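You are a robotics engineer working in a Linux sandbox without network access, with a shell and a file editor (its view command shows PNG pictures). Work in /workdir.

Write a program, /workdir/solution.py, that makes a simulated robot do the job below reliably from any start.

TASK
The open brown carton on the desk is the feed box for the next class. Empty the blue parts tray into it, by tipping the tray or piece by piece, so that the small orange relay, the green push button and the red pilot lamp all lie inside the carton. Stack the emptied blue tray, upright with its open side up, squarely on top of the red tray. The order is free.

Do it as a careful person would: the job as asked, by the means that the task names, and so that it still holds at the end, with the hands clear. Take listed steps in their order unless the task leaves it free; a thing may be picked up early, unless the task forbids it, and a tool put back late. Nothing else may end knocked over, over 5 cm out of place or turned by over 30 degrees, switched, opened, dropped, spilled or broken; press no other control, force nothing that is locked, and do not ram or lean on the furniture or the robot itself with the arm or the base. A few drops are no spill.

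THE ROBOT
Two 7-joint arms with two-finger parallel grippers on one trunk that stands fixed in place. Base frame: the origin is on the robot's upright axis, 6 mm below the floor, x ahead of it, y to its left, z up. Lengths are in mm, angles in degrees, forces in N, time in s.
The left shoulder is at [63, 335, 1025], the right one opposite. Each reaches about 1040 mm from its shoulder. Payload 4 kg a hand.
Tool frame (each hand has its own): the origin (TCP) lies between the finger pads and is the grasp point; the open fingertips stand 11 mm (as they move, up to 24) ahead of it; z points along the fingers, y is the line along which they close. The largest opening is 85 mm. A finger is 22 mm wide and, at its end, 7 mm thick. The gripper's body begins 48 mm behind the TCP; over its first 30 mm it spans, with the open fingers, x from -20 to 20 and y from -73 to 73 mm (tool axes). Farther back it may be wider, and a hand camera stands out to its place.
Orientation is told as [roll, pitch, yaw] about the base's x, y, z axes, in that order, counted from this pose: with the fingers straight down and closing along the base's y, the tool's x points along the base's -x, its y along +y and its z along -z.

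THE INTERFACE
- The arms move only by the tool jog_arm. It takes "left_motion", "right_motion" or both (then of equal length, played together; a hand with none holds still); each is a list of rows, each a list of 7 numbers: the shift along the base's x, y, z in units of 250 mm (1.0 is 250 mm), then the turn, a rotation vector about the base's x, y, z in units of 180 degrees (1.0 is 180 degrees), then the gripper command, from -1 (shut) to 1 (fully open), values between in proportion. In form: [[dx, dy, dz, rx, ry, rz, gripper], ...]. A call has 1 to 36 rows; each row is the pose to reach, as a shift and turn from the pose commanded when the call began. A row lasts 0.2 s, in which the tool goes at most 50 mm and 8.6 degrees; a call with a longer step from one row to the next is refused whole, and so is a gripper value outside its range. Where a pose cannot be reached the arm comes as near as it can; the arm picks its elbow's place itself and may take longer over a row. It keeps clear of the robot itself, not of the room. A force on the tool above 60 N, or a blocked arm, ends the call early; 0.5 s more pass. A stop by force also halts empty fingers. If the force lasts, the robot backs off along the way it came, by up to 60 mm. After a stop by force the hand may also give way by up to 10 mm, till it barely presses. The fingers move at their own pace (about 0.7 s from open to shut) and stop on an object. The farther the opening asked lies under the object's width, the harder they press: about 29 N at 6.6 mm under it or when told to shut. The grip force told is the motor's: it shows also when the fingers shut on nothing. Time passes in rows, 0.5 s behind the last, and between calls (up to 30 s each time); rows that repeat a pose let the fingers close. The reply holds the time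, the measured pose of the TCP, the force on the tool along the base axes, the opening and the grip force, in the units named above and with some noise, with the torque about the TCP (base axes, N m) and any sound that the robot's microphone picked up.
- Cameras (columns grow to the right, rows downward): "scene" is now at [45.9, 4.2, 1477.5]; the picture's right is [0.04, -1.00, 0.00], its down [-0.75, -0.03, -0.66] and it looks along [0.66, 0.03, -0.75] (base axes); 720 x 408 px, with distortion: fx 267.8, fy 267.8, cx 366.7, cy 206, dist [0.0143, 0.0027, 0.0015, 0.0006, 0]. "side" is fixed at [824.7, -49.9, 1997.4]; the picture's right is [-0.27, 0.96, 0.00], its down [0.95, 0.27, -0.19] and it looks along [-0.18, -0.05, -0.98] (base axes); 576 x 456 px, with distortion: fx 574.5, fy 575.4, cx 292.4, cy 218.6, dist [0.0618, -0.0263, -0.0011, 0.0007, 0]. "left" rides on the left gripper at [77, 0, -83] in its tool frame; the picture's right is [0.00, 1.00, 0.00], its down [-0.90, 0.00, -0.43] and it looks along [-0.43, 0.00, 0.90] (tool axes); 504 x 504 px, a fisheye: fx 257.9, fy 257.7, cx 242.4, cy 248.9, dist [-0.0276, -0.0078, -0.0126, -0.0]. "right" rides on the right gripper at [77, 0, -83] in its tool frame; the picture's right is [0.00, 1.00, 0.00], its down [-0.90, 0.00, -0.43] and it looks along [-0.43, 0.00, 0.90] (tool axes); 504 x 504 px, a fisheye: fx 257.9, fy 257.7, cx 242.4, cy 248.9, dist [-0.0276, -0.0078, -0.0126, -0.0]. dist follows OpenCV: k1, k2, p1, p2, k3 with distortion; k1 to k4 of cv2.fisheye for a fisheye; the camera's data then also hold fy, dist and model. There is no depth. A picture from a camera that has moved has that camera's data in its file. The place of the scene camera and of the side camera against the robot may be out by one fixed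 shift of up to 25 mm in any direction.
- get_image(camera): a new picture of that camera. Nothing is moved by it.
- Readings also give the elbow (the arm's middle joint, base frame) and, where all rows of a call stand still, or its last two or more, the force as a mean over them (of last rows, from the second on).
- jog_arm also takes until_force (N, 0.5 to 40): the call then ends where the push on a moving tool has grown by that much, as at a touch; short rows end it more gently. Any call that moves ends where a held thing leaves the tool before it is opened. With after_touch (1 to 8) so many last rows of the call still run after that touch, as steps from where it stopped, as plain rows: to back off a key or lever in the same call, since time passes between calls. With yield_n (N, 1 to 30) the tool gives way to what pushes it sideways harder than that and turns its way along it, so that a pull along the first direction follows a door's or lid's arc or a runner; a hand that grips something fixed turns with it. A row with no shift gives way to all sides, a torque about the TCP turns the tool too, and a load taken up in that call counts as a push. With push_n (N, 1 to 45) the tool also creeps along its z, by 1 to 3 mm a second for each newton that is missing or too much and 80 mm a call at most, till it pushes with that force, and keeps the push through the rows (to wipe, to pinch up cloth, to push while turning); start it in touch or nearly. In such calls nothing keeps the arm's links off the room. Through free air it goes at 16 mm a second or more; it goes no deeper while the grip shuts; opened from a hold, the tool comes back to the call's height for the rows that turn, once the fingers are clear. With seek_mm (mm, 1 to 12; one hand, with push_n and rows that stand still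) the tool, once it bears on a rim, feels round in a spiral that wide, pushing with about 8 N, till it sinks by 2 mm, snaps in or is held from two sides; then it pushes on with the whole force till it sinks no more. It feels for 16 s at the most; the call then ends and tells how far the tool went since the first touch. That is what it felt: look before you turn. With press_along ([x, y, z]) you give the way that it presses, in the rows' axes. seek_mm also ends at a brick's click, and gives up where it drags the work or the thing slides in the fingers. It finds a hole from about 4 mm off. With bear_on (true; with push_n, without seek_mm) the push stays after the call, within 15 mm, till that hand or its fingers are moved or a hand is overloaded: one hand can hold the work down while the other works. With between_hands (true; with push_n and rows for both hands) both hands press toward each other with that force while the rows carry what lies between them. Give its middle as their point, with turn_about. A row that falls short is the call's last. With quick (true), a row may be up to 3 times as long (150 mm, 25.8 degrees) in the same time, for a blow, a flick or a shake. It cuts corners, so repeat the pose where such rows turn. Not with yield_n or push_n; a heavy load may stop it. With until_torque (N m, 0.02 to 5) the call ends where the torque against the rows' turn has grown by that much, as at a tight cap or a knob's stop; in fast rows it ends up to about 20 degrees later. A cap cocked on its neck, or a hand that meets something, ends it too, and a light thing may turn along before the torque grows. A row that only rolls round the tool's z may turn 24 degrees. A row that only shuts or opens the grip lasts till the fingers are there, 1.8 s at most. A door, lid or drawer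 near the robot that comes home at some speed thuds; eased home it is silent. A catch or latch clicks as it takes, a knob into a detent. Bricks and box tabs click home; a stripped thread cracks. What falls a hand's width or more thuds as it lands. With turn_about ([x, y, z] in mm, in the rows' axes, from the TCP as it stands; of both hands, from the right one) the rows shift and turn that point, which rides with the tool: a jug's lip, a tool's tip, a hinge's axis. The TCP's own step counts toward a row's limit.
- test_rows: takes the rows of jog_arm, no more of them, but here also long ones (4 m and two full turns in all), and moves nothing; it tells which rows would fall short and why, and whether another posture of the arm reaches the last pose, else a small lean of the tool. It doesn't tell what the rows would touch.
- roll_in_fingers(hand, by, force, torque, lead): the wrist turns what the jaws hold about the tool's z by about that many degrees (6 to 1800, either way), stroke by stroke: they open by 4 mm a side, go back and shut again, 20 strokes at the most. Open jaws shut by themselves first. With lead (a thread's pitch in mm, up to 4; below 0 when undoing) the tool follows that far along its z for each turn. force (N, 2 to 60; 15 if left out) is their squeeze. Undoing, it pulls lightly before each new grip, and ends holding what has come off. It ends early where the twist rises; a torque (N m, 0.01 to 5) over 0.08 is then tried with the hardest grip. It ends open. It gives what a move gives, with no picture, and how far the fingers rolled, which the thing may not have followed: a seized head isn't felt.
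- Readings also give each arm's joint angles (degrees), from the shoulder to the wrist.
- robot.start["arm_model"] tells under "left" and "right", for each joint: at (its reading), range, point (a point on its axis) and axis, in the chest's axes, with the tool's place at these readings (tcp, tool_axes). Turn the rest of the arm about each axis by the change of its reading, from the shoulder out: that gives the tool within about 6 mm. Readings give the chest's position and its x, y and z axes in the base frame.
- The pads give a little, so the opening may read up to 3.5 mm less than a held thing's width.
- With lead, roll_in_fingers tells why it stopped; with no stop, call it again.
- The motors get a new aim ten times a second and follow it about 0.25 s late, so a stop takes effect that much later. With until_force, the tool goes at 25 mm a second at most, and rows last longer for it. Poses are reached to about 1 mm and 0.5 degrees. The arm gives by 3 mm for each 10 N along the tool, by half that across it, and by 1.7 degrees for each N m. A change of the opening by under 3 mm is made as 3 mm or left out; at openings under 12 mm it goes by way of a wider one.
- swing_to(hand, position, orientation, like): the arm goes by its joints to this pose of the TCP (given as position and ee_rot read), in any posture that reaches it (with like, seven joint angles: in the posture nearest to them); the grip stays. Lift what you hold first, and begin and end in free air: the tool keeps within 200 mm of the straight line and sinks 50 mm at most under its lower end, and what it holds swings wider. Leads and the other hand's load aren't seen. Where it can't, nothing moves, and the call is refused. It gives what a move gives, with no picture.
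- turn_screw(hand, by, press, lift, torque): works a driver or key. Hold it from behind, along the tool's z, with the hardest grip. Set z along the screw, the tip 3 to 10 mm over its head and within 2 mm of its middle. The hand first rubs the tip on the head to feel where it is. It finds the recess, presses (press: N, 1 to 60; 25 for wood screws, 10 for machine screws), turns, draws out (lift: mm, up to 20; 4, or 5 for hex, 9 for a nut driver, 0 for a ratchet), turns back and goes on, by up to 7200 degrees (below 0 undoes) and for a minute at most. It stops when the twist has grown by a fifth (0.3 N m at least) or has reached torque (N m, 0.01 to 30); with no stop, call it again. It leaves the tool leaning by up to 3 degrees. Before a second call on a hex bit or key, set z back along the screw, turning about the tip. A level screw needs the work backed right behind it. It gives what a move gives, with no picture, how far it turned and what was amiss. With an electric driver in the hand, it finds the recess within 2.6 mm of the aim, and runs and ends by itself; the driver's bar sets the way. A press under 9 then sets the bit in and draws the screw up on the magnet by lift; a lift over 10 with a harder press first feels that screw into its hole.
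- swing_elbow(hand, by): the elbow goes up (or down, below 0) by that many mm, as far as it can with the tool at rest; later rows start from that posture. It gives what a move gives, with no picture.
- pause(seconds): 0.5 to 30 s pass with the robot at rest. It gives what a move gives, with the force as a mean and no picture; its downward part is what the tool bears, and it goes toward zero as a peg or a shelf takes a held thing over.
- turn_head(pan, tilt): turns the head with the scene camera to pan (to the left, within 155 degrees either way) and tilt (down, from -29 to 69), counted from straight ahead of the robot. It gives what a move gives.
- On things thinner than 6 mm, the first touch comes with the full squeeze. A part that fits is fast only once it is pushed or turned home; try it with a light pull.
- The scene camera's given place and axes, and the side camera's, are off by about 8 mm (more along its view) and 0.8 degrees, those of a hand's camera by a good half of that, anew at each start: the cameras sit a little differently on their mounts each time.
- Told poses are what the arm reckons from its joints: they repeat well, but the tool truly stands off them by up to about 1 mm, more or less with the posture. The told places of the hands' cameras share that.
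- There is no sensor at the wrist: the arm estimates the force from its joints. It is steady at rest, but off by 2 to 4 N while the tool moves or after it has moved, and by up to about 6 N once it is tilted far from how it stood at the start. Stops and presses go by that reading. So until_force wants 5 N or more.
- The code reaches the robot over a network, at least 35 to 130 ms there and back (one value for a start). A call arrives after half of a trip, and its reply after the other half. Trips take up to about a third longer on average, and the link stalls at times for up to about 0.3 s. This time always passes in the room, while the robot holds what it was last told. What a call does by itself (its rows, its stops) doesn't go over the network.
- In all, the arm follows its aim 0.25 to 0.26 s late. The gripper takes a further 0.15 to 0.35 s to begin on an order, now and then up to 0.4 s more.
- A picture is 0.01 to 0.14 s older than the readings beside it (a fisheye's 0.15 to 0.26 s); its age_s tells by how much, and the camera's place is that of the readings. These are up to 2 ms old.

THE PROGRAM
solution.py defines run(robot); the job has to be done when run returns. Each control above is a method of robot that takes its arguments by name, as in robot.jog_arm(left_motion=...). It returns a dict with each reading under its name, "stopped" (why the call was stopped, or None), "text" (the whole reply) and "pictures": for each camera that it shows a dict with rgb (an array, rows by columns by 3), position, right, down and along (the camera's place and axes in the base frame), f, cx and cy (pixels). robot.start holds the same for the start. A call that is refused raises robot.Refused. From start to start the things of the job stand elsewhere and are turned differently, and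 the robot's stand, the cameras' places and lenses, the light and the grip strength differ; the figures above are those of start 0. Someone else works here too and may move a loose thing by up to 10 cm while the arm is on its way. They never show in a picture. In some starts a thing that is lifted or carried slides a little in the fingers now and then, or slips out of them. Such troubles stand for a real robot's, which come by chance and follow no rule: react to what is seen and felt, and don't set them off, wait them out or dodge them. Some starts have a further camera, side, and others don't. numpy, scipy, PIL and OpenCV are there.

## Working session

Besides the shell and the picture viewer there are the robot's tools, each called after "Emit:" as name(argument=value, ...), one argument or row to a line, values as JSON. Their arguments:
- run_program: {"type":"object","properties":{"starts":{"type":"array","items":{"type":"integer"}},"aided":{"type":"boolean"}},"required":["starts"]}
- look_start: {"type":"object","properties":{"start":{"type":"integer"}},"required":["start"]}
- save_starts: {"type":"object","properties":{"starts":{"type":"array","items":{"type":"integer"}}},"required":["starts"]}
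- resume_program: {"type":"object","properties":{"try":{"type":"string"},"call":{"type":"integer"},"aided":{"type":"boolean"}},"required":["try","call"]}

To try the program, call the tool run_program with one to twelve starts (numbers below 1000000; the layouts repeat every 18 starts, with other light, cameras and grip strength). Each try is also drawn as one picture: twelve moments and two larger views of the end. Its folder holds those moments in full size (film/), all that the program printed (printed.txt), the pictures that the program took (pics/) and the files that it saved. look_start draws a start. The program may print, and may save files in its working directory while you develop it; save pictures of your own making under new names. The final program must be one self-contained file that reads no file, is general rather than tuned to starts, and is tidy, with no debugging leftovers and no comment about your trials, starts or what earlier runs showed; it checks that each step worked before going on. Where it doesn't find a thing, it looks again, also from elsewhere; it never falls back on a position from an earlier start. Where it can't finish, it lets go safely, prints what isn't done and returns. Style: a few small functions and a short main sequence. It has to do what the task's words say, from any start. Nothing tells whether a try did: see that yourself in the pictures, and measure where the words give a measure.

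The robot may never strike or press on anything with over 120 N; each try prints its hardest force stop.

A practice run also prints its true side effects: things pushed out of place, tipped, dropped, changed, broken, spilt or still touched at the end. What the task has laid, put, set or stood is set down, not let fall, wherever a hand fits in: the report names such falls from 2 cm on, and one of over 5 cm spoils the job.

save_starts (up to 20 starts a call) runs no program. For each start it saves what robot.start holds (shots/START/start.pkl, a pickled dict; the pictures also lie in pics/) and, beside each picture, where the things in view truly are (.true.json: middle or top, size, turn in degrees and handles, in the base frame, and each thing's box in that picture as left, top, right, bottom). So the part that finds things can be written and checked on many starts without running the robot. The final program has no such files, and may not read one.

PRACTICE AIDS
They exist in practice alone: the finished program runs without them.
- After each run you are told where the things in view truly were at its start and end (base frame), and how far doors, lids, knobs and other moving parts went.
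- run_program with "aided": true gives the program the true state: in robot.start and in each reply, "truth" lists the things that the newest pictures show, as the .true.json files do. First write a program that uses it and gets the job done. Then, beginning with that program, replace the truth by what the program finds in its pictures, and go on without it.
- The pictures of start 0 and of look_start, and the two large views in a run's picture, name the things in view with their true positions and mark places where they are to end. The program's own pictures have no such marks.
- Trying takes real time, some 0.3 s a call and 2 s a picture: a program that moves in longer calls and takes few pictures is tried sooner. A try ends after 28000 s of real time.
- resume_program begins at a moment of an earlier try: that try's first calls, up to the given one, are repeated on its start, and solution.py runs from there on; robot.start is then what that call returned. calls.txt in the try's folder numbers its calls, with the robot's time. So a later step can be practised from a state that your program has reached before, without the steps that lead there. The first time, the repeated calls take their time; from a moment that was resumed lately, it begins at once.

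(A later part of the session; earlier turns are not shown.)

```bash
cd /workdir/dev; cat tail.py; cat sm.sh; cat ed.py; cat lib.py; cat ov.py; cat crop.py; cat mc1.py; ls /workdir/runs | tail -20
```

```text
# ================= development logging =================
import pickle as _pk, time as _tm, traceback as _tb, sys as _sys
_log=open('log.txt','w'); _S={'n':0,'truth':{}, 'calls':0}
def _p(*a): print(*a,file=_log,flush=True)
def _fmt(T):
    e=Rotation.from_matrix(T[:3,:3]).as_euler('xyz',degrees=True)
    return '(%.1f %.1f %.1f|%.1f %.1f %.1f)'%(*T[:3,3],*e)
def _s(v):
    if isinstance(v,Sighting): return 'S(%s %s %s %s %.0f)'%(v.part,v.ground,v.place[:2].round(1),np.round(v.sizes),v.angle)
    if isinstance(v,np.ndarray):
        if v.shape==(4,4): return _fmt(v if v[2,2]>0 else v@pose(turn=FINGERS_DOWN))
        if v.ndim==2 and len(v)>4: return ''
        return str(np.round(v,1))
    if isinstance(v,Hand): return v.side
    if isinstance(v,(Counter,)) or hasattr(v,'__next__') or isinstance(v,list) and len(v)>4: return ''
    if isinstance(v,(Bench,)): return ''
    if isinstance(v,View): return 'v%d'%v.n
    if isinstance(v,(tuple,list)): return '' if v and isinstance(v[-1],Hand) else '['+' '.join(map(_s,v))+']'
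    if isinstance(v,(float,np.floating)): return '%.2f'%v
    return str(v)
class _Robot:
    def __init__(s,r): s.r=r; s.start=r.start; s.Refused=r.Refused
    def __getattr__(s,name):
        def call(**k):
            L=getattr(s.r,name)(**k); _S['calls']+=1
            if name=='get_image':
                _S['n']+=1; _pk.dump(dict(L,last=_S.get('last')),open('v%03d.pkl'%_S['n'],'wb'))
                for t in L.get('truth',[]):
                    if t['name'] in('relay','spare button','pilot lamp','open carton','parts tray'):
                        key=(t['name'],*t['centre'],t.get('yaw'),t.get('tilt'))
                        if key not in _S['truth']: _S['truth'][key]=1; _p('      TRUE',*key)
            if name=='jog_arm':
                _S['last']=L
                h='left' if 'left_motion' in k else 'right'
                who=[f.name for f in _tb.extract_stack() if f.name not in('call','follow','w','<genexpr>')][-2:]
                _p('   #%d t%.0f'%(_S['calls'],L['clock']),h[0].upper(),'/'.join(who),L[h+'_position'],'o',L[h+'_opening'],'q',[round(x) for x in L[h+'_joint angles']],*(['STOP',L['stopped'][:110],L[h+'_ft_force']] if L['stopped'] else []),*['NOTE %s: %s'%(a,b) for a,b in L.items() if '_' not in a and 'allow' not in a and a not in('stopped','text','clock','pictures','chest position','chest axes','head pan, tilt','truth')])
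            return L
        return call
def _wrap(owner,name,after=None):
    f=owner[name] if isinstance(owner,dict) else getattr(owner,name)
    def w(*a,**k):
        t=_tm.process_time(); r=f(*a,**k)
        if after: after(r,*a)
        else: _p(name,*filter(None,map(_s,a)),'->',_s(r),'%.0fs'%(_tm.process_time()-t))
        return r
    if isinstance(owner,dict): owner[name]=w
    else: setattr(owner,name,w)
def _boxes(r,b,*a):
    vs=getattr(b,'views',[]); out=[]
    for n,T in b.boxes.items():
        o=b.outlines(n,vs) if vs else []
        e=misfit(n,T,o) if o else np.zeros(1)
        out.append('%s%s %d/%.2f/%.2f'%(n[0],_fmt(T),len(e),np.mean(abs(e)<2),np.mean(e>4)))
    _p('  look',_s(vs),_s(r),*sorted(out))
_wrap(View,'__init__',lambda r,v,*a:setattr(v,'n',_S['n']))
_wrap(Bench,'look',_boxes); _wrap(globals(),'glance',_boxes)
_wrap(Bench,'calibrate',lambda r,b,*a:(_boxes(r,b),_p('  mounts',*[_fmt(m) for m in b.mounts.values()])))
_wrap(Bench,'find_console',lambda r,b,*a:_p('  console',_fmt(b.console),'%.0f'%norm(b.console[:2,3])))
for _n in 'survey find_part best_way has_gone drag pick plan_release stow plan_grip take_tray set_on_red stacked drag_part'.split():
    if _n in globals(): _wrap(globals(),_n)
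_run=run
def run(robot):
    _run(_Robot(robot))
    _p('cpu',_tm.process_time())
#!/bin/bash
cd /workdir/runs
for r in "$@"; do echo == $r; grep -E '^[a-z]|STOP|NOTE' $r/log.txt | grep -vE '^(has_gone.*False|stow.*True|pick.*True|find_part|best_way.*\||plan_release.*\||survey|take_tray.*True|cpu|set_on_red)' | sed -E 's/STOP stopped in row [0-9]+ \([a-z]+ hand\): the force on the tool changed[^[]*/TOUCH /' | cut -c1-220; done
import re
def load(): return open('/workdir/dev/sol.py').read()
def sub(s,a,b):
    assert s.count(a)==1,(s.count(a),a); return s.replace(a,b)
def func(s,name,new):
    m=re.search(r'^( *)def '+name+r'\(',s,re.M); assert m,name
    ind=len(m.group(1)); lines=s[m.start():].split('\n'); k=1
    while k<len(lines) and (not lines[k].strip() or len(lines[k])-len(lines[k].lstrip())>ind): k+=1
    while not lines[k-1].strip(): k-=1
    rest='\n'.join(lines[k:])
    if not new: return s[:m.start()]+rest.lstrip('\n')
    return s[:m.start()]+new.strip('\n')+'\n'+rest
def save(s): open('/workdir/dev/sol.py','w').write(s)
import sys,pickle,glob,os
sys.path.insert(0,'/workdir/dev')
import numpy as np, cv2
import sol
from sol import *
class Fake:
    def __init__(s): s.L=None; s.start={}
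    def get_image(s,camera): return s.L
CAM=pose((77,0,-83),Rotation.from_matrix(np.array([[0,1,0],[-.9,0,-.43],[-.43,0,.9]]).T).as_matrix())
def fakehand(cam,L):
    if cam=='scene': return None
    r=Fake(); r.start=L.get('last')
    if r.start is None:
        p=L['pictures'][cam]; T=pose(p['position'],np.array([p[a] for a in('right','down','along')]).T)@inv(CAM)
        r.start={cam+'_position':T[:3,3],cam+'_ee_rot':Rotation.from_matrix(T[:3,:3]@FINGERS_DOWN).as_euler('xyz',degrees=True),cam+'_opening':48}
    return Hand(r,cam)
def view(b,run,n):
    L=pickle.load(open(f'{run}/v{n:03d}.pkl','rb')); b.robot.L=L
    cam=list(L['pictures'])[0]; v=View(b,fakehand(cam,L)); v.L=L; v.raw=L['pictures'][cam]['rgb']; v.n=n; return v
def rundir(n): return glob.glob(f'/workdir/runs/{int(n):03d}_*')[0]
def fmt(T):
    e=Rotation.from_matrix(T[:3,:3]).as_euler('xyz',degrees=True)
    return '(%.1f %.1f %.1f|%.2f %.2f %.2f)'%(*T[:3,3],*e)
def sheet(ims,cols,path='/workdir/pics/e1.png',scale=1):
    h=max(i.shape[0] for i in ims); w=max(i.shape[1] for i in ims)
    rows=-(-len(ims)//cols); S=np.zeros((rows*h,cols*w,3),np.uint8)
    for k,i in enumerate(ims): S[k//cols*h:k//cols*h+i.shape[0],k%cols*w:k%cols*w+i.shape[1]]=i
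    if scale!=1: S=cv2.resize(S,None,fx=scale,fy=scale,interpolation=cv2.INTER_AREA if scale<1 else cv2.INTER_CUBIC)
    cv2.imwrite(path,S[...,::-1])
# overlay outlines for logged looks:  ov.py rundir cols n...
from lib import *
import re
run='/workdir/runs/'+sys.argv[1]; cols=int(sys.argv[2]); b=Bench(Fake())
log=open(run+'/log.txt').read().split('\n')
def P(t): x=list(map(float,re.split('[ |]',t))); return pose(x[:3],rot('xyz',x[3:]))
def state(n):
    for l in log:
        if l.startswith('  mounts'): b.mounts.update(zip(b.mounts,map(P,re.findall(r'\(([^)]*)\)',l))))
        if l.startswith('  console'): b.console=P(re.findall(r'\(([^)]*)\)',l)[0])
        if l.startswith('  look'):
            for k,t in re.findall(r' ([bcr])\(([^)]*)\)',l): b.boxes[{x[0]:x for x in BOXES}[k]]=P(t)
            b.desk=b.boxes['carton'][2,3]
            ids=list(map(int,re.findall(r'v(\d+)',l)))
            if ids and max(ids)>=n: return
if __name__=='__main__':
  ims=[]
  for n in map(int,sys.argv[3:]):
    state(n); v=view(b,run,n); im=v.raw.copy()
    if not os.environ.get('RAW'):
      for name in BOXES:
        for _,r in b.outlines(name,[v]):
            e=misfit(name,b.boxes[name],[(v,r)])
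            for p,x in zip(v.pixels(apply(v.frame,r*100)),e): cv2.circle(im,p.round().astype(int),1,(0,255,0) if abs(x)<2 else (255,0,255) if x>0 else (255,255,0),-1)
    if v.camera=='scene': im=im[:,108:612].copy()
    cv2.putText(im,str(n),(5,22),0,0.7,(255,255,0),2); ims.append(im[:420])
  sheet(ims,cols,scale=float(os.environ.get('S',1)))
# crop.py cols  run:n:x,y,z ...
import sys
args=sys.argv[1:]
from lib import *
ims=[]
for a in args[1:]:
    r,n,p=a.split(':'); b=Bench(Fake()); v=view(b,'/workdir/runs/'+r,int(n)); p=np.array(eval(p),float)
    c=v.pixels(p)[0]; rad=int(float(os.environ.get('R',90))*v.focal/v.distance(p)); W=int(os.environ.get('W',300))
    im=cv2.resize(cv2.getRectSubPix(v.raw,(2*rad,2*rad),tuple(c)),(W,W),interpolation=cv2.INTER_CUBIC); cv2.putText(im,n,(5,22),0,0.7,(255,255,0),2); ims.append(im)
sheet(ims,int(args[0]))
# Monte-Carlo of the pick planner: random lying parts in the tray
from lib import *
from layouts import layout
import time,json
rng=np.random.default_rng(int(sys.argv[1]) if len(sys.argv)>1 else 0)
CONSOLE={}
def bench(i):
    L=layout(i); b=Bench(Fake()); b.desk=L['blue'][2]
    b.boxes={n:pose((*L[k][:2],b.desk),rot('z',L[k][3])) for n,k in (('blue tray','blue'),('red tray','red'),('carton','carton'))}
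    R=pose(b.desk*UP,rot('z',L['blue'][3]-90)); d=None
    for f in glob.glob(f'/workdir/shots/{i}/pics/*.true.json'):
        for t in json.load(open(f))['things']:
            if t['name']=='second power console voltage knob': d=apply(inv(R),t['centre'])[0]+12
    if d is None: d=max(930,max(apply(inv(R)@b.boxes[n],corners(BOXES[n]))[:,0].max() for n in BOXES)+60)
    b.console=R@pose((d,0,0)); return b,L
if __name__=='__main__':
  res=Counter(); t0=time.time()
  for k in range(72):
    b,L=bench(k%18); part,sz=[('lamp',(32,32)),('lamp',(49,31)),('button',(36,30)),('button',(44,34)),('relay',(39,32))][k%5]
    ang=rng.uniform(0,180); c=apply(pose(turn=rot('z',ang)),corners((sz[0]/2-1,sz[1]/2-1,0))).max(0)[:2]
    if sz==(32,32): c=np.array((15,15))
    lim=np.array((126,86))-c; p=np.clip(rng.uniform(-1.3,1.3,2)*lim,-lim,lim)
    f=Sighting(part,'blue tray',b.desk+4,None,apply(b.boxes['blue tray'],(*p,22)),sz,ang+L['blue'][3])
    pts=b.obstacles(*BOXES); w=best_way(b,pinches(f),pts)
    r='pinch' if w else 'press' if best_way(b,presses(f),pts) else 'none'
    res[r]+=1
    if r!='pinch': print(k%18,part,sz,round(ang),(lim-abs(p)).round(),r)
  print(res,(time.time()-t0)/72)
006_start10
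007_start10
009_start0
010_start0
010_start1
010_start2
011_start10
011_start3
011_start4
011_start5
011_start6
011_start7
011_start8
011_start9
012_start11
012_start12
012_start13
012_start3
012_start6
012_start7
```

```bash
cd /workdir/dev; ./sm.sh 012_start3 012_start7 012_start11 012_start13 | head -150
```

```text
== 012_start3
stacked -> False 0s
plan_grip -> [right (7.1 88.0 60.3|0.0 36.0 180.0)] 0s
   #147 t287 R set_on_red/feel [731.2, -479.5, 944.1] o 3.9 q [14, 41, 37, 82, -20, 34, -8] TOUCH [-0.7, 0.5, -0.7] NOTE stopped in row 6 (right hand): the force on the tool changed by as much as was asked; the commanded
stacked -> False 0s
plan_grip -> [right (3.7 88.0 58.6|0.0 18.0 180.0)] 0s
   #195 t354 R set_on_red/feel [728.1, -477.1, 941.6] o 3.9 q [10, 48, 43, 64, -29, 60, -4] TOUCH [0.0, 0.2, -0.4] NOTE stopped in row 6 (right hand): the force on the tool changed by as much as was asked; the commanded 
stacked -> False 0s
plan_grip -> [right (3.7 88.0 58.6|0.0 18.0 180.0)] 0s
   #243 t420 R set_on_red/feel [728.0, -477.2, 942.0] o 3.9 q [10, 49, 43, 63, -30, 61, -4] TOUCH [0.2, -0.4, -1.8] NOTE stopped in row 6 (right hand): the force on the tool changed by as much as was asked; the commanded
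stacked -> False 0s
plan_grip -> [right (3.7 88.0 58.6|0.0 18.0 180.0)] 0s
   #291 t486 R set_on_red/feel [727.6, -476.4, 941.3] o 3.9 q [10, 48, 43, 64, -30, 60, -4] TOUCH [-0.3, 0.4, -2.1] NOTE stopped in row 7 (right hand): the force on the tool changed by as much as was asked; the commanded
stacked -> False 0s
plan_grip -> [right (3.7 88.0 58.6|0.0 18.0 180.0)] 0s
   #339 t553 R set_on_red/feel [728.5, -476.9, 942.1] o 3.9 q [10, 48, 43, 64, -30, 61, -3] TOUCH [-0.1, -0.5, -3.1] NOTE stopped in row 7 (right hand): the force on the tool changed by as much as was asked; the commande
== 012_start7
   #66 t144 L pick/withdraw [637.8, 312.7, 989.7] o 0.0 q [-2, 40, -8, 60, 6, 81, 86] STOP stopped in row 7 (left hand): the held thing left the tool; the commanded pose is now the measured one [-2.3, 1.6, -0.1] NOTE sto
pick S(button blue tray [637.6 313.2] [32. 28.] 89) left (637.6 313.2 846.8|0.0 0.0 88.7) 48.28 -> False 1s
has_gone S(button blue tray [682.4 291.8] [29. 32.] 75) -> True 0s
pick S(button blue tray [682.4 291.8] [29. 32.] 75) left (680.2 292.4 848.2|0.0 9.0 165.3) 49.28 -> False 1s
   #133 t245 L pick/withdraw [558.7, 335.9, 1048.7] o 0.0 q [-48, 16, -33, 105, -35, 44, 55] STOP stopped in row 11 (left hand): the held thing left the tool; the commanded pose is now the measured one [-1.5, 3.1, -0.6] 
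pick S(button blue tray [699.1 222.8] [28. 31.] 80) left (685.1 234.2 855.5|18.0 36.0 169.7) 48.32 -> False 1s
best_way -> None 0s
   #151 t268 L drag/feel [583.9, 223.4, 873.0] o 0.0 q [-10, 41, -17, 86, -11, 54, 3] TOUCH [-3.5, 1.7, 2.0] NOTE stopped in row 17 (left hand): the force on the tool changed by as much as was asked; the commanded pose n
drag S(button blue tray [582.8 210.8] [50. 37.] 87) left (582.8 219.0 859.3|20.0 0.0 180.0) 0 -> None 1s
   #171 t297 L pick/grip [608.4, 256.2, 870.7] o 0.0 q [-10, 45, -15, 77, -8, 61, 12] STOP stopped in row 3 (left hand): the held thing left the tool; the commanded pose is now the measured one [-3.7, 2.4, 0.8] NOTE stop
pick S(button blue tray [603.7 246.4] [46. 32.] 81) left (604.9 254.2 857.9|18.0 0.0 171.3) 65.74 -> False 1s
   #193 t327 L pick/withdraw [578.5, 263.6, 936.2] o 16.8 q [-21, 30, -22, 97, -16, 43, 27] STOP stopped in row 4 (left hand): the held thing left the tool; the commanded pose is now the measured one [-3.0, 1.2, -1.5] NO
pick S(button blue tray [604.2 223. ] [46. 32.] 79) left (598.0 232.7 858.1|18.0 18.0 169.1) 55.77 -> False 1s
   #213 t354 L pick/withdraw [595.6, 272.2, 948.7] o 19.2 q [-18, 36, -21, 80, -9, 62, 22] STOP stopped in row 5 (left hand): the held thing left the tool; the commanded pose is now the measured one [-2.8, 1.4, 0.5] NOTE
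pick S(button blue tray [602.3 230.6] [47. 34.] 74) left (600.7 239.9 859.4|18.0 9.0 163.9) 67.34 -> False 1s
   #231 t378 L drag/feel [597.0, 250.5, 873.9] o 0.0 q [-7, 45, -20, 75, 5, 66, 20] TOUCH [-2.7, 2.1, 0.2] NOTE stopped in row 18 (left hand): the force on the tool changed by as much as was asked; the commanded pose now
drag S(button blue tray [594.4 245.1] [46. 34.] 65) left (596.5 248.7 860.4|10.0 0.0 150.0) 0 -> None 1s
stacked -> False 0s
plan_grip -> [right (-128.0 -8.5 61.5|0.0 45.0 90.0)] 0s
stacked -> True 0s
== 012_start11
stacked -> False 0s
plan_grip -> [left (128.0 -1.9 58.1|0.0 9.0 90.0)] 0s
   #124 t244 L stack_tray/carry_tray [651.2, 428.1, 987.7] o 0.0 q [-2, 36, 15, 68, -11, 69, 11] STOP stopped in row 6 (left hand): the held thing left the tool; the commanded pose is now the measured one [-0.1, 0.2, 0.0
stacked -> False 0s
plan_grip -> [right (-128.0 -8.5 61.5|0.0 45.0 90.0)] 0s
   #142 t279 R stack_tray/carry_tray [685.3, 183.6, 986.0] o 0.0 q [43, 53, -17, 53, 58, 52, -70] STOP stopped in row 5 (right hand): the held thing left the tool; the commanded pose is now the measured one [1.5, 0.6, 1.
stacked -> False 0s
plan_grip -> [left (128.0 -1.9 58.1|0.0 9.0 90.0)] 0s
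   #159 t308 L stack_tray/carry_tray [645.2, 431.0, 984.2] o 0.0 q [-3, 35, 12, 70, -8, 67, 8] STOP stopped in row 5 (left hand): the held thing left the tool; the commanded pose is now the measured one [1.8, -3.4, 0.9] 
stacked -> False 0s
plan_grip -> [right (-128.0 -8.5 61.5|0.0 45.0 90.0)] 0s
take_tray right (-128.0 -8.5 61.5|0.0 45.0 90.0) -> False 2s
stacked -> False 0s
plan_grip -> [left (128.0 -3.7 58.6|0.0 18.0 90.0)] 0s
   #190 t366 L stack_tray/carry_tray [674.5, 348.3, 1097.6] o 0.0 q [4, 29, 11, 62, -6, 72, -1] STOP stopped in row 8 (left hand): the held thing left the tool; the commanded pose is now the measured one [2.6, -0.3, 0.5]
stacked -> False 0s
plan_grip -> [left (128.0 -3.7 58.6|0.0 18.0 90.0)] 0s
== 012_start13
   #66 t139 L pick/withdraw [668.9, 183.4, 1084.2] o 12.4 q [24, 32, 15, 60, -4, 71, -13] STOP stopped in row 11 (left hand): the held thing left the tool; the commanded pose is now the measured one [2.5, 0.8, 0.1] NOTE 
pick S(button blue tray [748.4 185.7] [29. 32.] 2) left (743.5 185.6 853.4|0.0 18.0 -178.0) 52.26 -> False 1s
best_way -> None 0s
   #114 t217 L drag/feel [682.7, 199.9, 889.4] o 0.0 q [4, 51, 5, 59, -25, 71, 7] TOUCH [1.7, 0.2, 0.5] NOTE stopped in row 13 (left hand): the force on the tool changed by as much as was asked; the commanded pose now li
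drag S(button blue tray [682.4 183. ] [34. 31.] 80) left (682.4 191.2 863.7|20.0 0.0 180.0) 0 -> None 1s
stacked -> False 0s
plan_grip -> [right (-128.0 -7.1 60.3|0.0 36.0 90.0)] 0s
take_tray right (-128.0 -7.1 60.3|0.0 36.0 90.0) -> False 1s
stacked -> False 0s
plan_grip -> [right (-128.0 -7.1 60.3|0.0 36.0 90.0)] 0s
   #196 t359 R set_on_red/feel [767.9, -560.2, 965.0] o 4.0 q [-26, 46, -11, 60, 2, 47, 10] TOUCH [0.1, -0.3, -1.3] NOTE stopped in row 7 (right hand): the force on the tool changed by as much as was asked; the commanded
stacked -> True 0s
```

```bash
cd /workdir/runs/012_start11; awk '/^stacked/{f=1} f' log.txt | cut -c1-260 | head -110; cat printed.txt; ls
```

```text
stacked -> False 0s
plan_grip -> [left (128.0 -1.9 58.1|0.0 9.0 90.0)] 0s
   #114 t228 L take_tray/move [618.9, 424.1, 1078.6] o 26.5 q [-1, 29, 18, 63, -10, 80, 11]
  look [v59 v60] 0.48 b(661.6 299.5 813.7|-0.0 -0.0 95.6) 321/0.94/0.00 c(692.3 22.7 813.7|-0.0 0.0 2.7) 252/0.97/0.01 r(746.0 -297.3 813.7|0.0 -0.0 34.0) 245/0.96/0.00
   #117 t236 L take_tray/feel [642.0, 425.7, 931.6] o 26.5 q [-1, 37, 15, 77, -12, 58, 13]
  look [v61 v62] 1.73 b(662.7 300.2 813.7|0.0 -0.0 95.8) 298/0.96/0.00 c(692.6 22.9 813.7|0.0 0.0 2.8) 148/0.94/0.02 r(746.1 -297.3 813.7|0.0 -0.0 34.0) 245/0.96/0.00
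   #120 t240 L take_tray/feel [651.3, 428.2, 871.6] o 26.5 q [-2, 42, 14, 79, -13, 51, 14]
  look [v63 v64] 0.67 b(662.1 300.0 813.7|-0.0 -0.0 95.7) 259/0.94/0.00 c(692.6 23.0 813.7|0.0 0.0 2.8) 148/0.95/0.02 r(746.1 -297.3 813.7|0.0 -0.0 34.0) 243/0.97/0.00
   #123 t242 L take_tray/grip [651.2, 428.2, 871.6] o 4.0 q [-2, 42, 14, 79, -13, 52, 14]
take_tray left (128.0 -1.9 58.1|0.0 9.0 90.0) -> True 1s
   #124 t244 L stack_tray/carry_tray [651.2, 428.1, 987.7] o 0.0 q [-2, 36, 15, 68, -11, 69, 11] STOP stopped in row 6 (left hand): the held thing left the tool; the commanded pose is now the measured one [-0.1, 0.2, 0.0] NOTE stopped in row 6 (left hand): the
   #126 t247 L release_tray/grip [651.3, 428.0, 987.7] o 25.9 q [-2, 36, 15, 68, -11, 69, 11]
   #127 t249 L release_tray/move [641.4, 427.0, 1047.4] o 25.9 q [-2, 33, 16, 62, -10, 77, 10]
   #128 t250 L release_tray/withdraw [637.0, 426.6, 1078.6] o 25.9 q [-2, 32, 16, 58, -10, 82, 10]
   #129 t253 L park/move [399.7, 450.4, 1129.7] o 25.9 q [-7, -1, 16, 93, -4, 79, 23]
      TRUE parts tray 660.0 311.0 849.0 97.0 0
  look [v65] 13.36 b(659.8 310.1 813.7|-0.0 -0.0 97.2) 158/0.97/0.00 c(692.5 23.0 813.7|0.0 0.0 2.8) 148/0.95/0.01 r(746.1 -297.2 813.7|0.0 -0.0 34.0) 244/0.96/0.00
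stacked -> False 0s
plan_grip -> [right (-128.0 -8.5 61.5|0.0 45.0 90.0)] 0s
   #131 t258 R take_tray/move [482.5, 158.6, 1078.1] o 25.9 q [54, 31, -19, 78, 57, 62, -86]
  look [v66 v67] 1.84 b(659.4 311.3 813.7|-0.0 0.0 97.4) 393/0.84/0.00 c(692.7 22.9 813.7|-0.0 0.0 3.0) 208/0.95/0.01 r(746.6 -296.7 813.7|0.0 -0.0 34.3) 258/0.91/0.02
   #134 t266 R take_tray/feel [607.9, 174.0, 952.1] o 25.9 q [48, 47, -13, 72, 63, 47, -87]
   #135 t269 R take_tray/feel [642.4, 179.0, 917.8] o 25.9 q [47, 52, -12, 67, 64, 44, -86]
  look [v68 v69] 2.10 b(660.4 309.8 813.7|-0.0 -0.0 97.5) 287/0.83/0.00 c(691.5 22.4 813.7|-0.0 0.0 2.8) 373/0.60/0.02 r(746.6 -296.7 813.7|0.0 -0.0 34.3) 1/1.00/0.00
   #138 t274 R take_tray/feel [685.6, 183.6, 875.0] o 25.9 q [45, 59, -12, 60, 65, 42, -84]
  look [v70 v71] 1.42 b(660.8 310.0 813.7|-0.0 0.0 97.4) 262/0.84/0.00 c(691.9 22.4 813.7|-0.0 0.0 2.6) 364/0.64/0.01 r(745.8 -296.7 813.7|0.0 0.0 34.1) 133/0.60/0.00
   #141 t277 R take_tray/grip [685.7, 183.6, 875.1] o 4.0 q [45, 59, -12, 60, 65, 42, -84]
take_tray right (-128.0 -8.5 61.5|0.0 45.0 90.0) -> True 3s
   #142 t279 R stack_tray/carry_tray [685.3, 183.6, 986.0] o 0.0 q [43, 53, -17, 53, 58, 52, -70] STOP stopped in row 5 (right hand): the held thing left the tool; the commanded pose is now the measured one [1.5, 0.6, 1.1] NOTE stopped in row 5 (right hand): t
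   #144 t282 R release_tray/grip [685.3, 183.6, 986.1] o 25.9 q [43, 53, -17, 53, 58, 51, -70]
   #145 t283 R release_tray/move [642.9, 178.1, 1028.1] o 25.9 q [45, 46, -17, 59, 57, 54, -72]
   #146 t285 R release_tray/withdraw [592.1, 171.3, 1078.3] o 25.9 q [48, 39, -18, 63, 55, 59, -72]
   #147 t290 R park/move [400.1, -450.1, 1129.9] o 25.9 q [-19, -1, 4, 93, -4, 79, 24]
      TRUE parts tray 661.0 303.0 849.0 98.0 0
  look [v72] 8.15 b(661.3 302.9 813.7|-0.0 -0.0 98.0) 158/0.98/0.00 c(692.4 23.0 813.7|0.0 0.0 2.8) 147/0.94/0.01 r(746.0 -297.3 813.7|0.0 -0.0 34.0) 244/0.96/0.00
stacked -> False 0s
plan_grip -> [left (128.0 -1.9 58.1|0.0 9.0 90.0)] 0s
   #149 t293 L take_tray/move [613.1, 425.1, 1078.3] o 25.9 q [-2, 28, 14, 65, -8, 79, 7]
  look [v73 v74] 1.27 b(661.9 302.5 813.7|0.0 -0.0 97.8) 329/0.96/0.00 c(692.3 22.4 813.7|-0.0 0.0 2.5) 258/0.97/0.01 r(746.0 -297.3 813.7|0.0 -0.0 34.0) 244/0.97/0.00
   #152 t300 L take_tray/feel [635.7, 428.2, 931.5] o 25.9 q [-3, 36, 12, 78, -9, 58, 9]
  look [v75 v76] 1.45 b(661.1 302.9 813.7|0.0 -0.0 98.0) 296/0.97/0.00 c(692.3 22.9 813.7|0.0 0.0 2.8) 148/0.95/0.01 r(746.1 -297.3 813.7|0.0 -0.0 34.0) 245/0.96/0.00
   #155 t304 L take_tray/feel [645.5, 430.1, 872.0] o 25.9 q [-3, 41, 12, 80, -10, 50, 10]
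  look [v77 v78] 0.31 b(661.1 302.8 813.7|-0.0 -0.0 98.0) 258/0.95/0.00 c(692.4 22.9 813.7|0.0 0.0 2.8) 146/0.95/0.01 r(746.1 -297.2 813.7|0.0 -0.0 34.0) 245/0.96/0.00
   #158 t307 L take_tray/grip [645.6, 430.2, 872.1] o 4.0 q [-3, 41, 12, 80, -10, 50, 10]
take_tray left (128.0 -1.9 58.1|0.0 9.0 90.0) -> True 1s
   #159 t308 L stack_tray/carry_tray [645.2, 431.0, 984.2] o 0.0 q [-3, 35, 12, 70, -8, 67, 8] STOP stopped in row 5 (left hand): the held thing left the tool; the commanded pose is now the measured one [1.8, -3.4, 0.9] NOTE stopped in row 5 (left hand): the h
   #161 t311 L release_tray/grip [645.2, 430.9, 984.2] o 25.9 q [-3, 35, 12, 70, -8, 67, 8]
   #162 t313 L release_tray/move [635.8, 429.0, 1043.8] o 25.9 q [-3, 32, 13, 64, -8, 76, 7]
   #163 t315 L release_tray/withdraw [630.2, 428.6, 1078.2] o 25.9 q [-4, 31, 13, 60, -7, 81, 7]
   #164 t317 L park/move [400.5, 449.9, 1130.1] o 25.9 q [-9, -1, 14, 93, -4, 79, 23]
      TRUE parts tray 659.0 312.0 849.0 98.0 0
  look [v79] 9.70 b(659.6 311.3 813.7|-0.0 0.0 98.5) 158/0.96/0.00 c(692.6 23.0 813.7|0.0 0.0 2.8) 147/0.94/0.02 r(746.1 -297.2 813.7|0.0 -0.0 34.0) 243/0.97/0.00
stacked -> False 0s
plan_grip -> [right (-128.0 -8.5 61.5|0.0 45.0 90.0)] 0s
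   #166 t322 R take_tray/move [485.8, 156.0, 1078.9] o 25.9 q [46, 32, -32, 78, 64, 65, -88]
  look [v80 v81] 1.08 b(659.4 312.3 813.7|-0.0 0.0 98.6) 393/0.89/0.00 c(692.5 23.1 813.7|-0.0 0.0 2.8) 377/0.79/0.00 r(746.5 -297.1 813.7|0.0 0.0 34.2) 130/0.91/0.00
   #169 t330 R take_tray/feel [610.7, 173.6, 952.9] o 25.9 q [42, 49, -26, 72, 73, 52, -89]
   #170 t333 R take_tray/feel [645.3, 179.4, 917.9] o 25.9 q [41, 54, -24, 67, 74, 49, -88]
      TRUE parts tray 710.0 348.0 849.0 99.0 0
  look [v82 v83] 63.27 b(711.2 347.3 813.7|-0.0 -0.0 98.8) 386/0.85/0.00 c(691.2 22.6 813.7|-0.0 0.0 2.6) 262/0.66/0.00 r(746.5 -297.1 813.7|0.0 0.0 34.2) 1/1.00/0.00
   #173 t336 R take_tray/move [617.4, 175.7, 946.8] o 25.9 q [41, 50, -26, 71, 73, 52, -89]
   #174 t339 R take_tray/withdraw [486.8, 155.7, 1078.3] o 25.9 q [46, 32, -32, 78, 64, 65, -88]
take_tray right (-128.0 -8.5 61.5|0.0 45.0 90.0) -> False 2s
   #175 t343 R park/move [400.4, -450.1, 1130.1] o 25.9 q [-18, -1, 5, 93, -4, 79, 23]
  look [v84] 1.61 b(711.0 348.2 813.7|0.0 0.0 98.6) 150/0.95/0.00 c(692.2 22.9 813.7|0.0 0.0 2.8) 148/0.94/0.01 r(746.1 -297.3 813.7|0.0 -0.0 34.0) 244/0.96/0.00
stacked -> False 0s
plan_grip -> [left (128.0 -3.7 58.6|0.0 18.0 90.0)] 0s
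   #177 t346 L take_tray/move [628.7, 465.0, 1079.0] o 25.9 q [-6, 25, 13, 72, -8, 66, 11]
  look [v85 v86] 1.62 b(711.0 347.4 813.7|0.0 -0.0 98.6) 338/0.97/0.00 c(692.3 22.1 813.7|-0.0 0.0 2.5) 262/0.98/0.01 r(746.0 -297.2 813.7|0.0 -0.0 34.0) 243/0.97/0.00
   #180 t354 L take_tray/feel [677.4, 473.1, 929.7] o 25.9 q [-8, 37, 10, 78, -11, 48, 13]
  look [v87 v88] 1.52 b(710.6 347.7 813.7|0.0 -0.0 98.5) 294/0.98/0.00 c(692.7 22.8 813.7|0.0 0.0 2.8) 170/0.96/0.02 r(746.1 -297.3 813.7|0.0 -0.0 34.0) 243/0.96/0.00
   #183 t358 L take_tray/feel [695.9, 474.3, 871.6] o 25.9 q [-8, 43, 10, 79, -13, 41, 14]
  look [v89 v90] 0.44 b(710.8 347.6 813.7|0.0 0.0 98.5) 286/0.93/0.00 c(692.5 22.8 813.7|0.0 -0.0 2.7) 148/0.95/0.01 r(746.1 -297.3 813.7|0.0 -0.0 34.0) 244/0.96/0.00
   #186 t360 L take_tray/grip [696.0, 474.3, 871.8] o 4.0 q [-8, 43, 10, 79, -13, 41, 14]
take_tray left (128.0 -3.7 58.6|0.0 18.0 90.0) -> True 1s
   #187 t363 L stack_tray/carry_tray [695.3, 474.7, 1096.2] o 4.0 q [-8, 35, 12, 52, -10, 76, 10]
      TRUE parts tray 710.0 347.0 1072.0 99.0 1
  look [v91 v92] 3.14 b(710.2 347.9 1036.8|0.0 -0.6 98.6) 256/0.98/0.00 c(692.4 22.9 813.7|0.0 0.0 2.8) 147/0.93/0.02 r(746.1 -297.2 813.7|0.0 -0.0 34.0) 243/0.97/0.00
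   #190 t366 L stack_tray/carry_tray [674.5, 348.3, 1097.6] o 0.0 q [4, 29, 11, 62, -6, 72, -1] STOP stopped in row 8 (left hand): the held thing left the tool; the commanded pose is now the measured one [2.6, -0.3, 0.5] NOTE heard: thud NOTE stopped in row 8 
   #192 t369 L release_tray/grip [674.7, 348.0, 1097.6] o 25.9 q [4, 29, 11, 61, -6, 72, 0]
   #193 t370 L release_tray/move [655.8, 346.7, 1154.6] o 25.9 q [4, 27, 11, 55, -6, 81, -1]
   #194 t372 L release_tray/withdraw [655.8, 346.7, 1154.4] o 25.9 q [4, 27, 11, 55, -6, 81, -1]
   #195 t374 L park/move [400.2, 450.7, 1130.0] o 25.9 q [-8, -1, 15, 93, -4, 79, 23]
      TRUE parts tray 695.0 263.0 849.0 98.0 0
  look [v93] 240.21 b(696.0 263.6 813.7|0.0 0.0 97.9) 141/0.99/0.00 c(692.5 22.9 813.7|0.0 0.0 2.9) 137/0.90/0.01 r(746.1 -297.3 813.7|0.0 -0.0 34.0) 244/0.95/0.00
stacked -> False 0s
plan_grip -> [left (128.0 -3.7 58.6|0.0 18.0 90.0)] 0s
   #197 t377 L take_tray/move [615.9, 381.3, 1079.3] o 25.9 q [2, 21, 10, 77, -4, 64, 1]
  look [v94 v95] 2.14 b(695.9 261.4 813.7|0.0 -0.0 97.9) 289/0.97/0.00 c(692.1 22.0 813.7|-0.0 0.0 2.5) 236/0.92/0.01 r(746.0 -297.3 813.7|0.0 -0.0 34.0) 244/0.97/0.00
   #200 t385 L take_tray/feel [663.6, 388.1, 928.8] o 25.9 q [0, 34, 8, 85, -6, 43, 3]
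  look [v96 v97] 1.77 b(695.6 263.0 813.7|0.0 -0.0 97.8) 274/0.99/0.00 c(692.5 22.8 813.7|0.0 0.0 2.8) 137/0.91/0.02 r(746.1 -297.2 813.7|0.0 -0.0 34.0) 244/0.97/0.00
   #203 t389 L take_tray/feel [681.7, 390.5, 872.0] o 25.9 q [0, 40, 8, 85, -7, 37, 3]
  look [v98 v99] 0.30 b(695.5 262.9 813.7|0.0 0.0 97.8) 278/0.96/0.00 c(692.5 22.8 813.7|0.0 0.0 2.8) 140/0.89/0.02 r(746.1 -297.3 813.7|0.0 -0.0 34.0) 245/0.96/0.00
   #206 t392 L take_tray/grip [681.7, 390.4, 872.2] o 4.0 q [0, 40, 8, 85, -7, 37, 3]
take_tray left (128.0 -3.7 58.6|0.0 18.0 90.0) -> True 1s
cpu 43.995048197
Not done: the blue tray is not stacked squarely on the red one
calls.txt
film
film.png
log.txt
pics
printed.txt
solution.py
v001.pkl
v002.pkl
v003.pkl
v004.pkl
v005.pkl
v006.pkl
v007.pkl
v008.pkl
v009.pkl
v010.pkl
v011.pkl
v012.pkl
v013.pkl
v014.pkl
v015.pkl
v016.pkl
v017.pkl
v018.pkl
v019.pkl
v020.pkl
v021.pkl
v022.pkl
v023.pkl
v024.pkl
v025.pkl
v026.pkl
v027.pkl
v028.pkl
v029.pkl
v030.pkl
v031.pkl
v032.pkl
v033.pkl
v034.pkl
v035.pkl
v036.pkl
v037.pkl
v038.pkl
v039.pkl
v040.pkl
v041.pkl
v042.pkl
v043.pkl
v044.pkl
v045.pkl
v046.pkl
v047.pkl
v048.pkl
v049.pkl
v050.pkl
v051.pkl
v052.pkl
v053.pkl
v054.pkl
v055.pkl
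v056.pkl
v057.pkl
v058.pkl
v059.pkl
v060.pkl
v061.pkl
v062.pkl
v063.pkl
v064.pkl
v065.pkl
v066.pkl
v067.pkl
v068.pkl
v069.pkl
v070.pkl
v071.pkl
v072.pkl
v073.pkl
v074.pkl
v075.pkl
v076.pkl
v077.pkl
v078.pkl
v079.pkl
v080.pkl
v081.pkl
v082.pkl
v083.pkl
v084.pkl
v085.pkl
v086.pkl
v087.pkl
v088.pkl
v089.pkl
v090.pkl
v091.pkl
v092.pkl
v093.pkl
v094.pkl
v095.pkl
v096.pkl
v097.pkl
v098.pkl
v099.pkl
```

View /workdir/runs/012_start11/film.png

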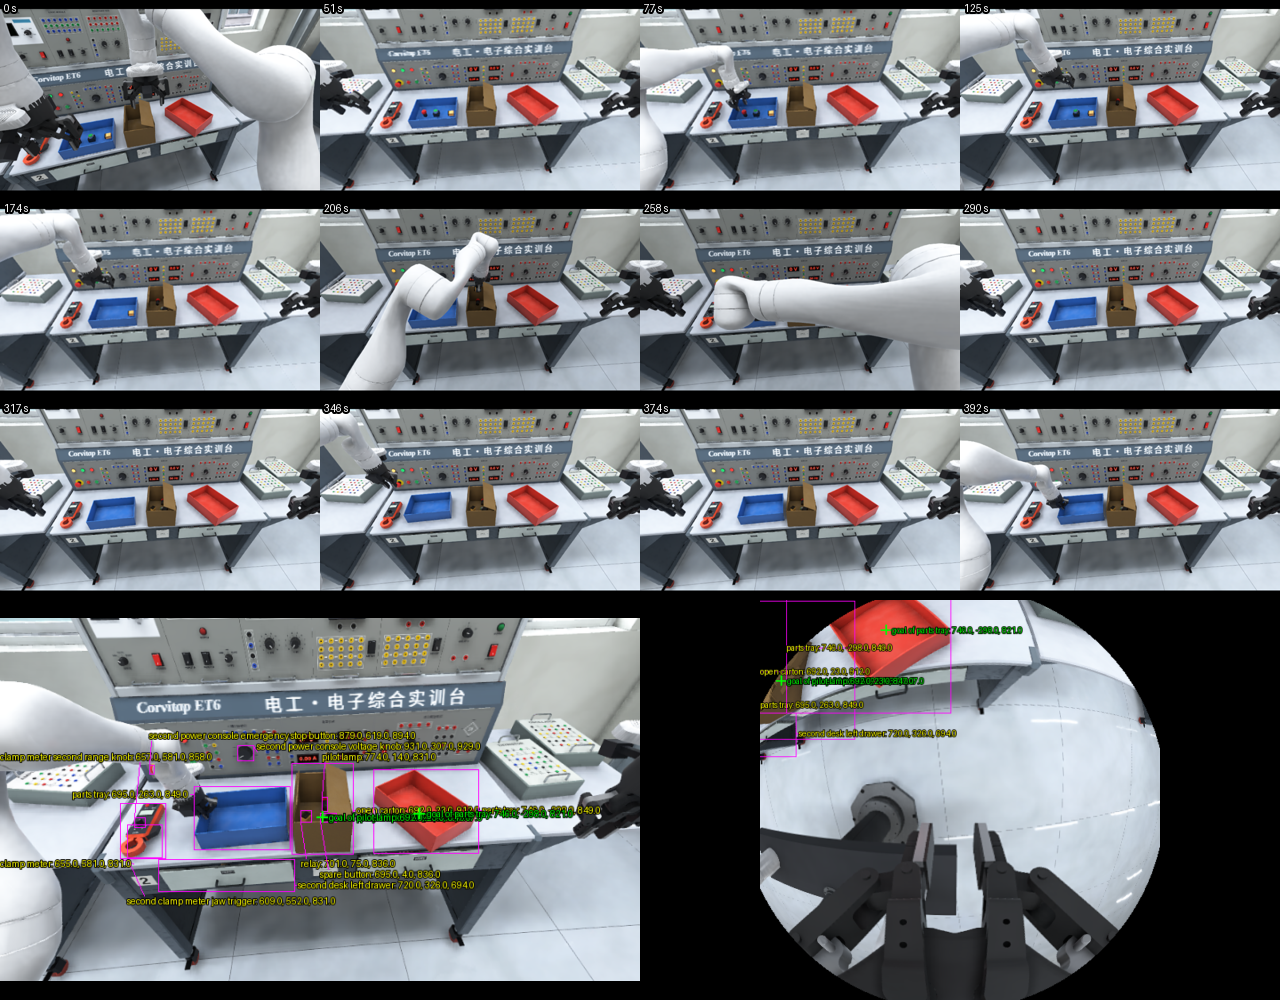

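```bash
cd /workdir/runs/012_start11; grep -n -E '^ *(12[2-6]|14[0-3]|18[6-9]|190)' calls.txt | cut -c1-300; cd ../012_start7; sed -n '/#60 /,/#235 /p' log.txt | grep -v '^  look' | cut -c1-170
```

```text
122:122 240.1 s get_image
123:123 242.1 s jog_arm
124:124 244.0 s jog_arm
125:125 245.2 s pause
126:126 247.1 s jog_arm
140:140 274.4 s get_image
141:141 277.4 s jog_arm
142:142 278.9 s jog_arm
143:143 280.0 s pause
186:186 360.3 s jog_arm
187:187 363.3 s jog_arm
188:188 363.4 s get_image
189:189 363.5 s get_image
190:190 365.8 s jog_arm
```

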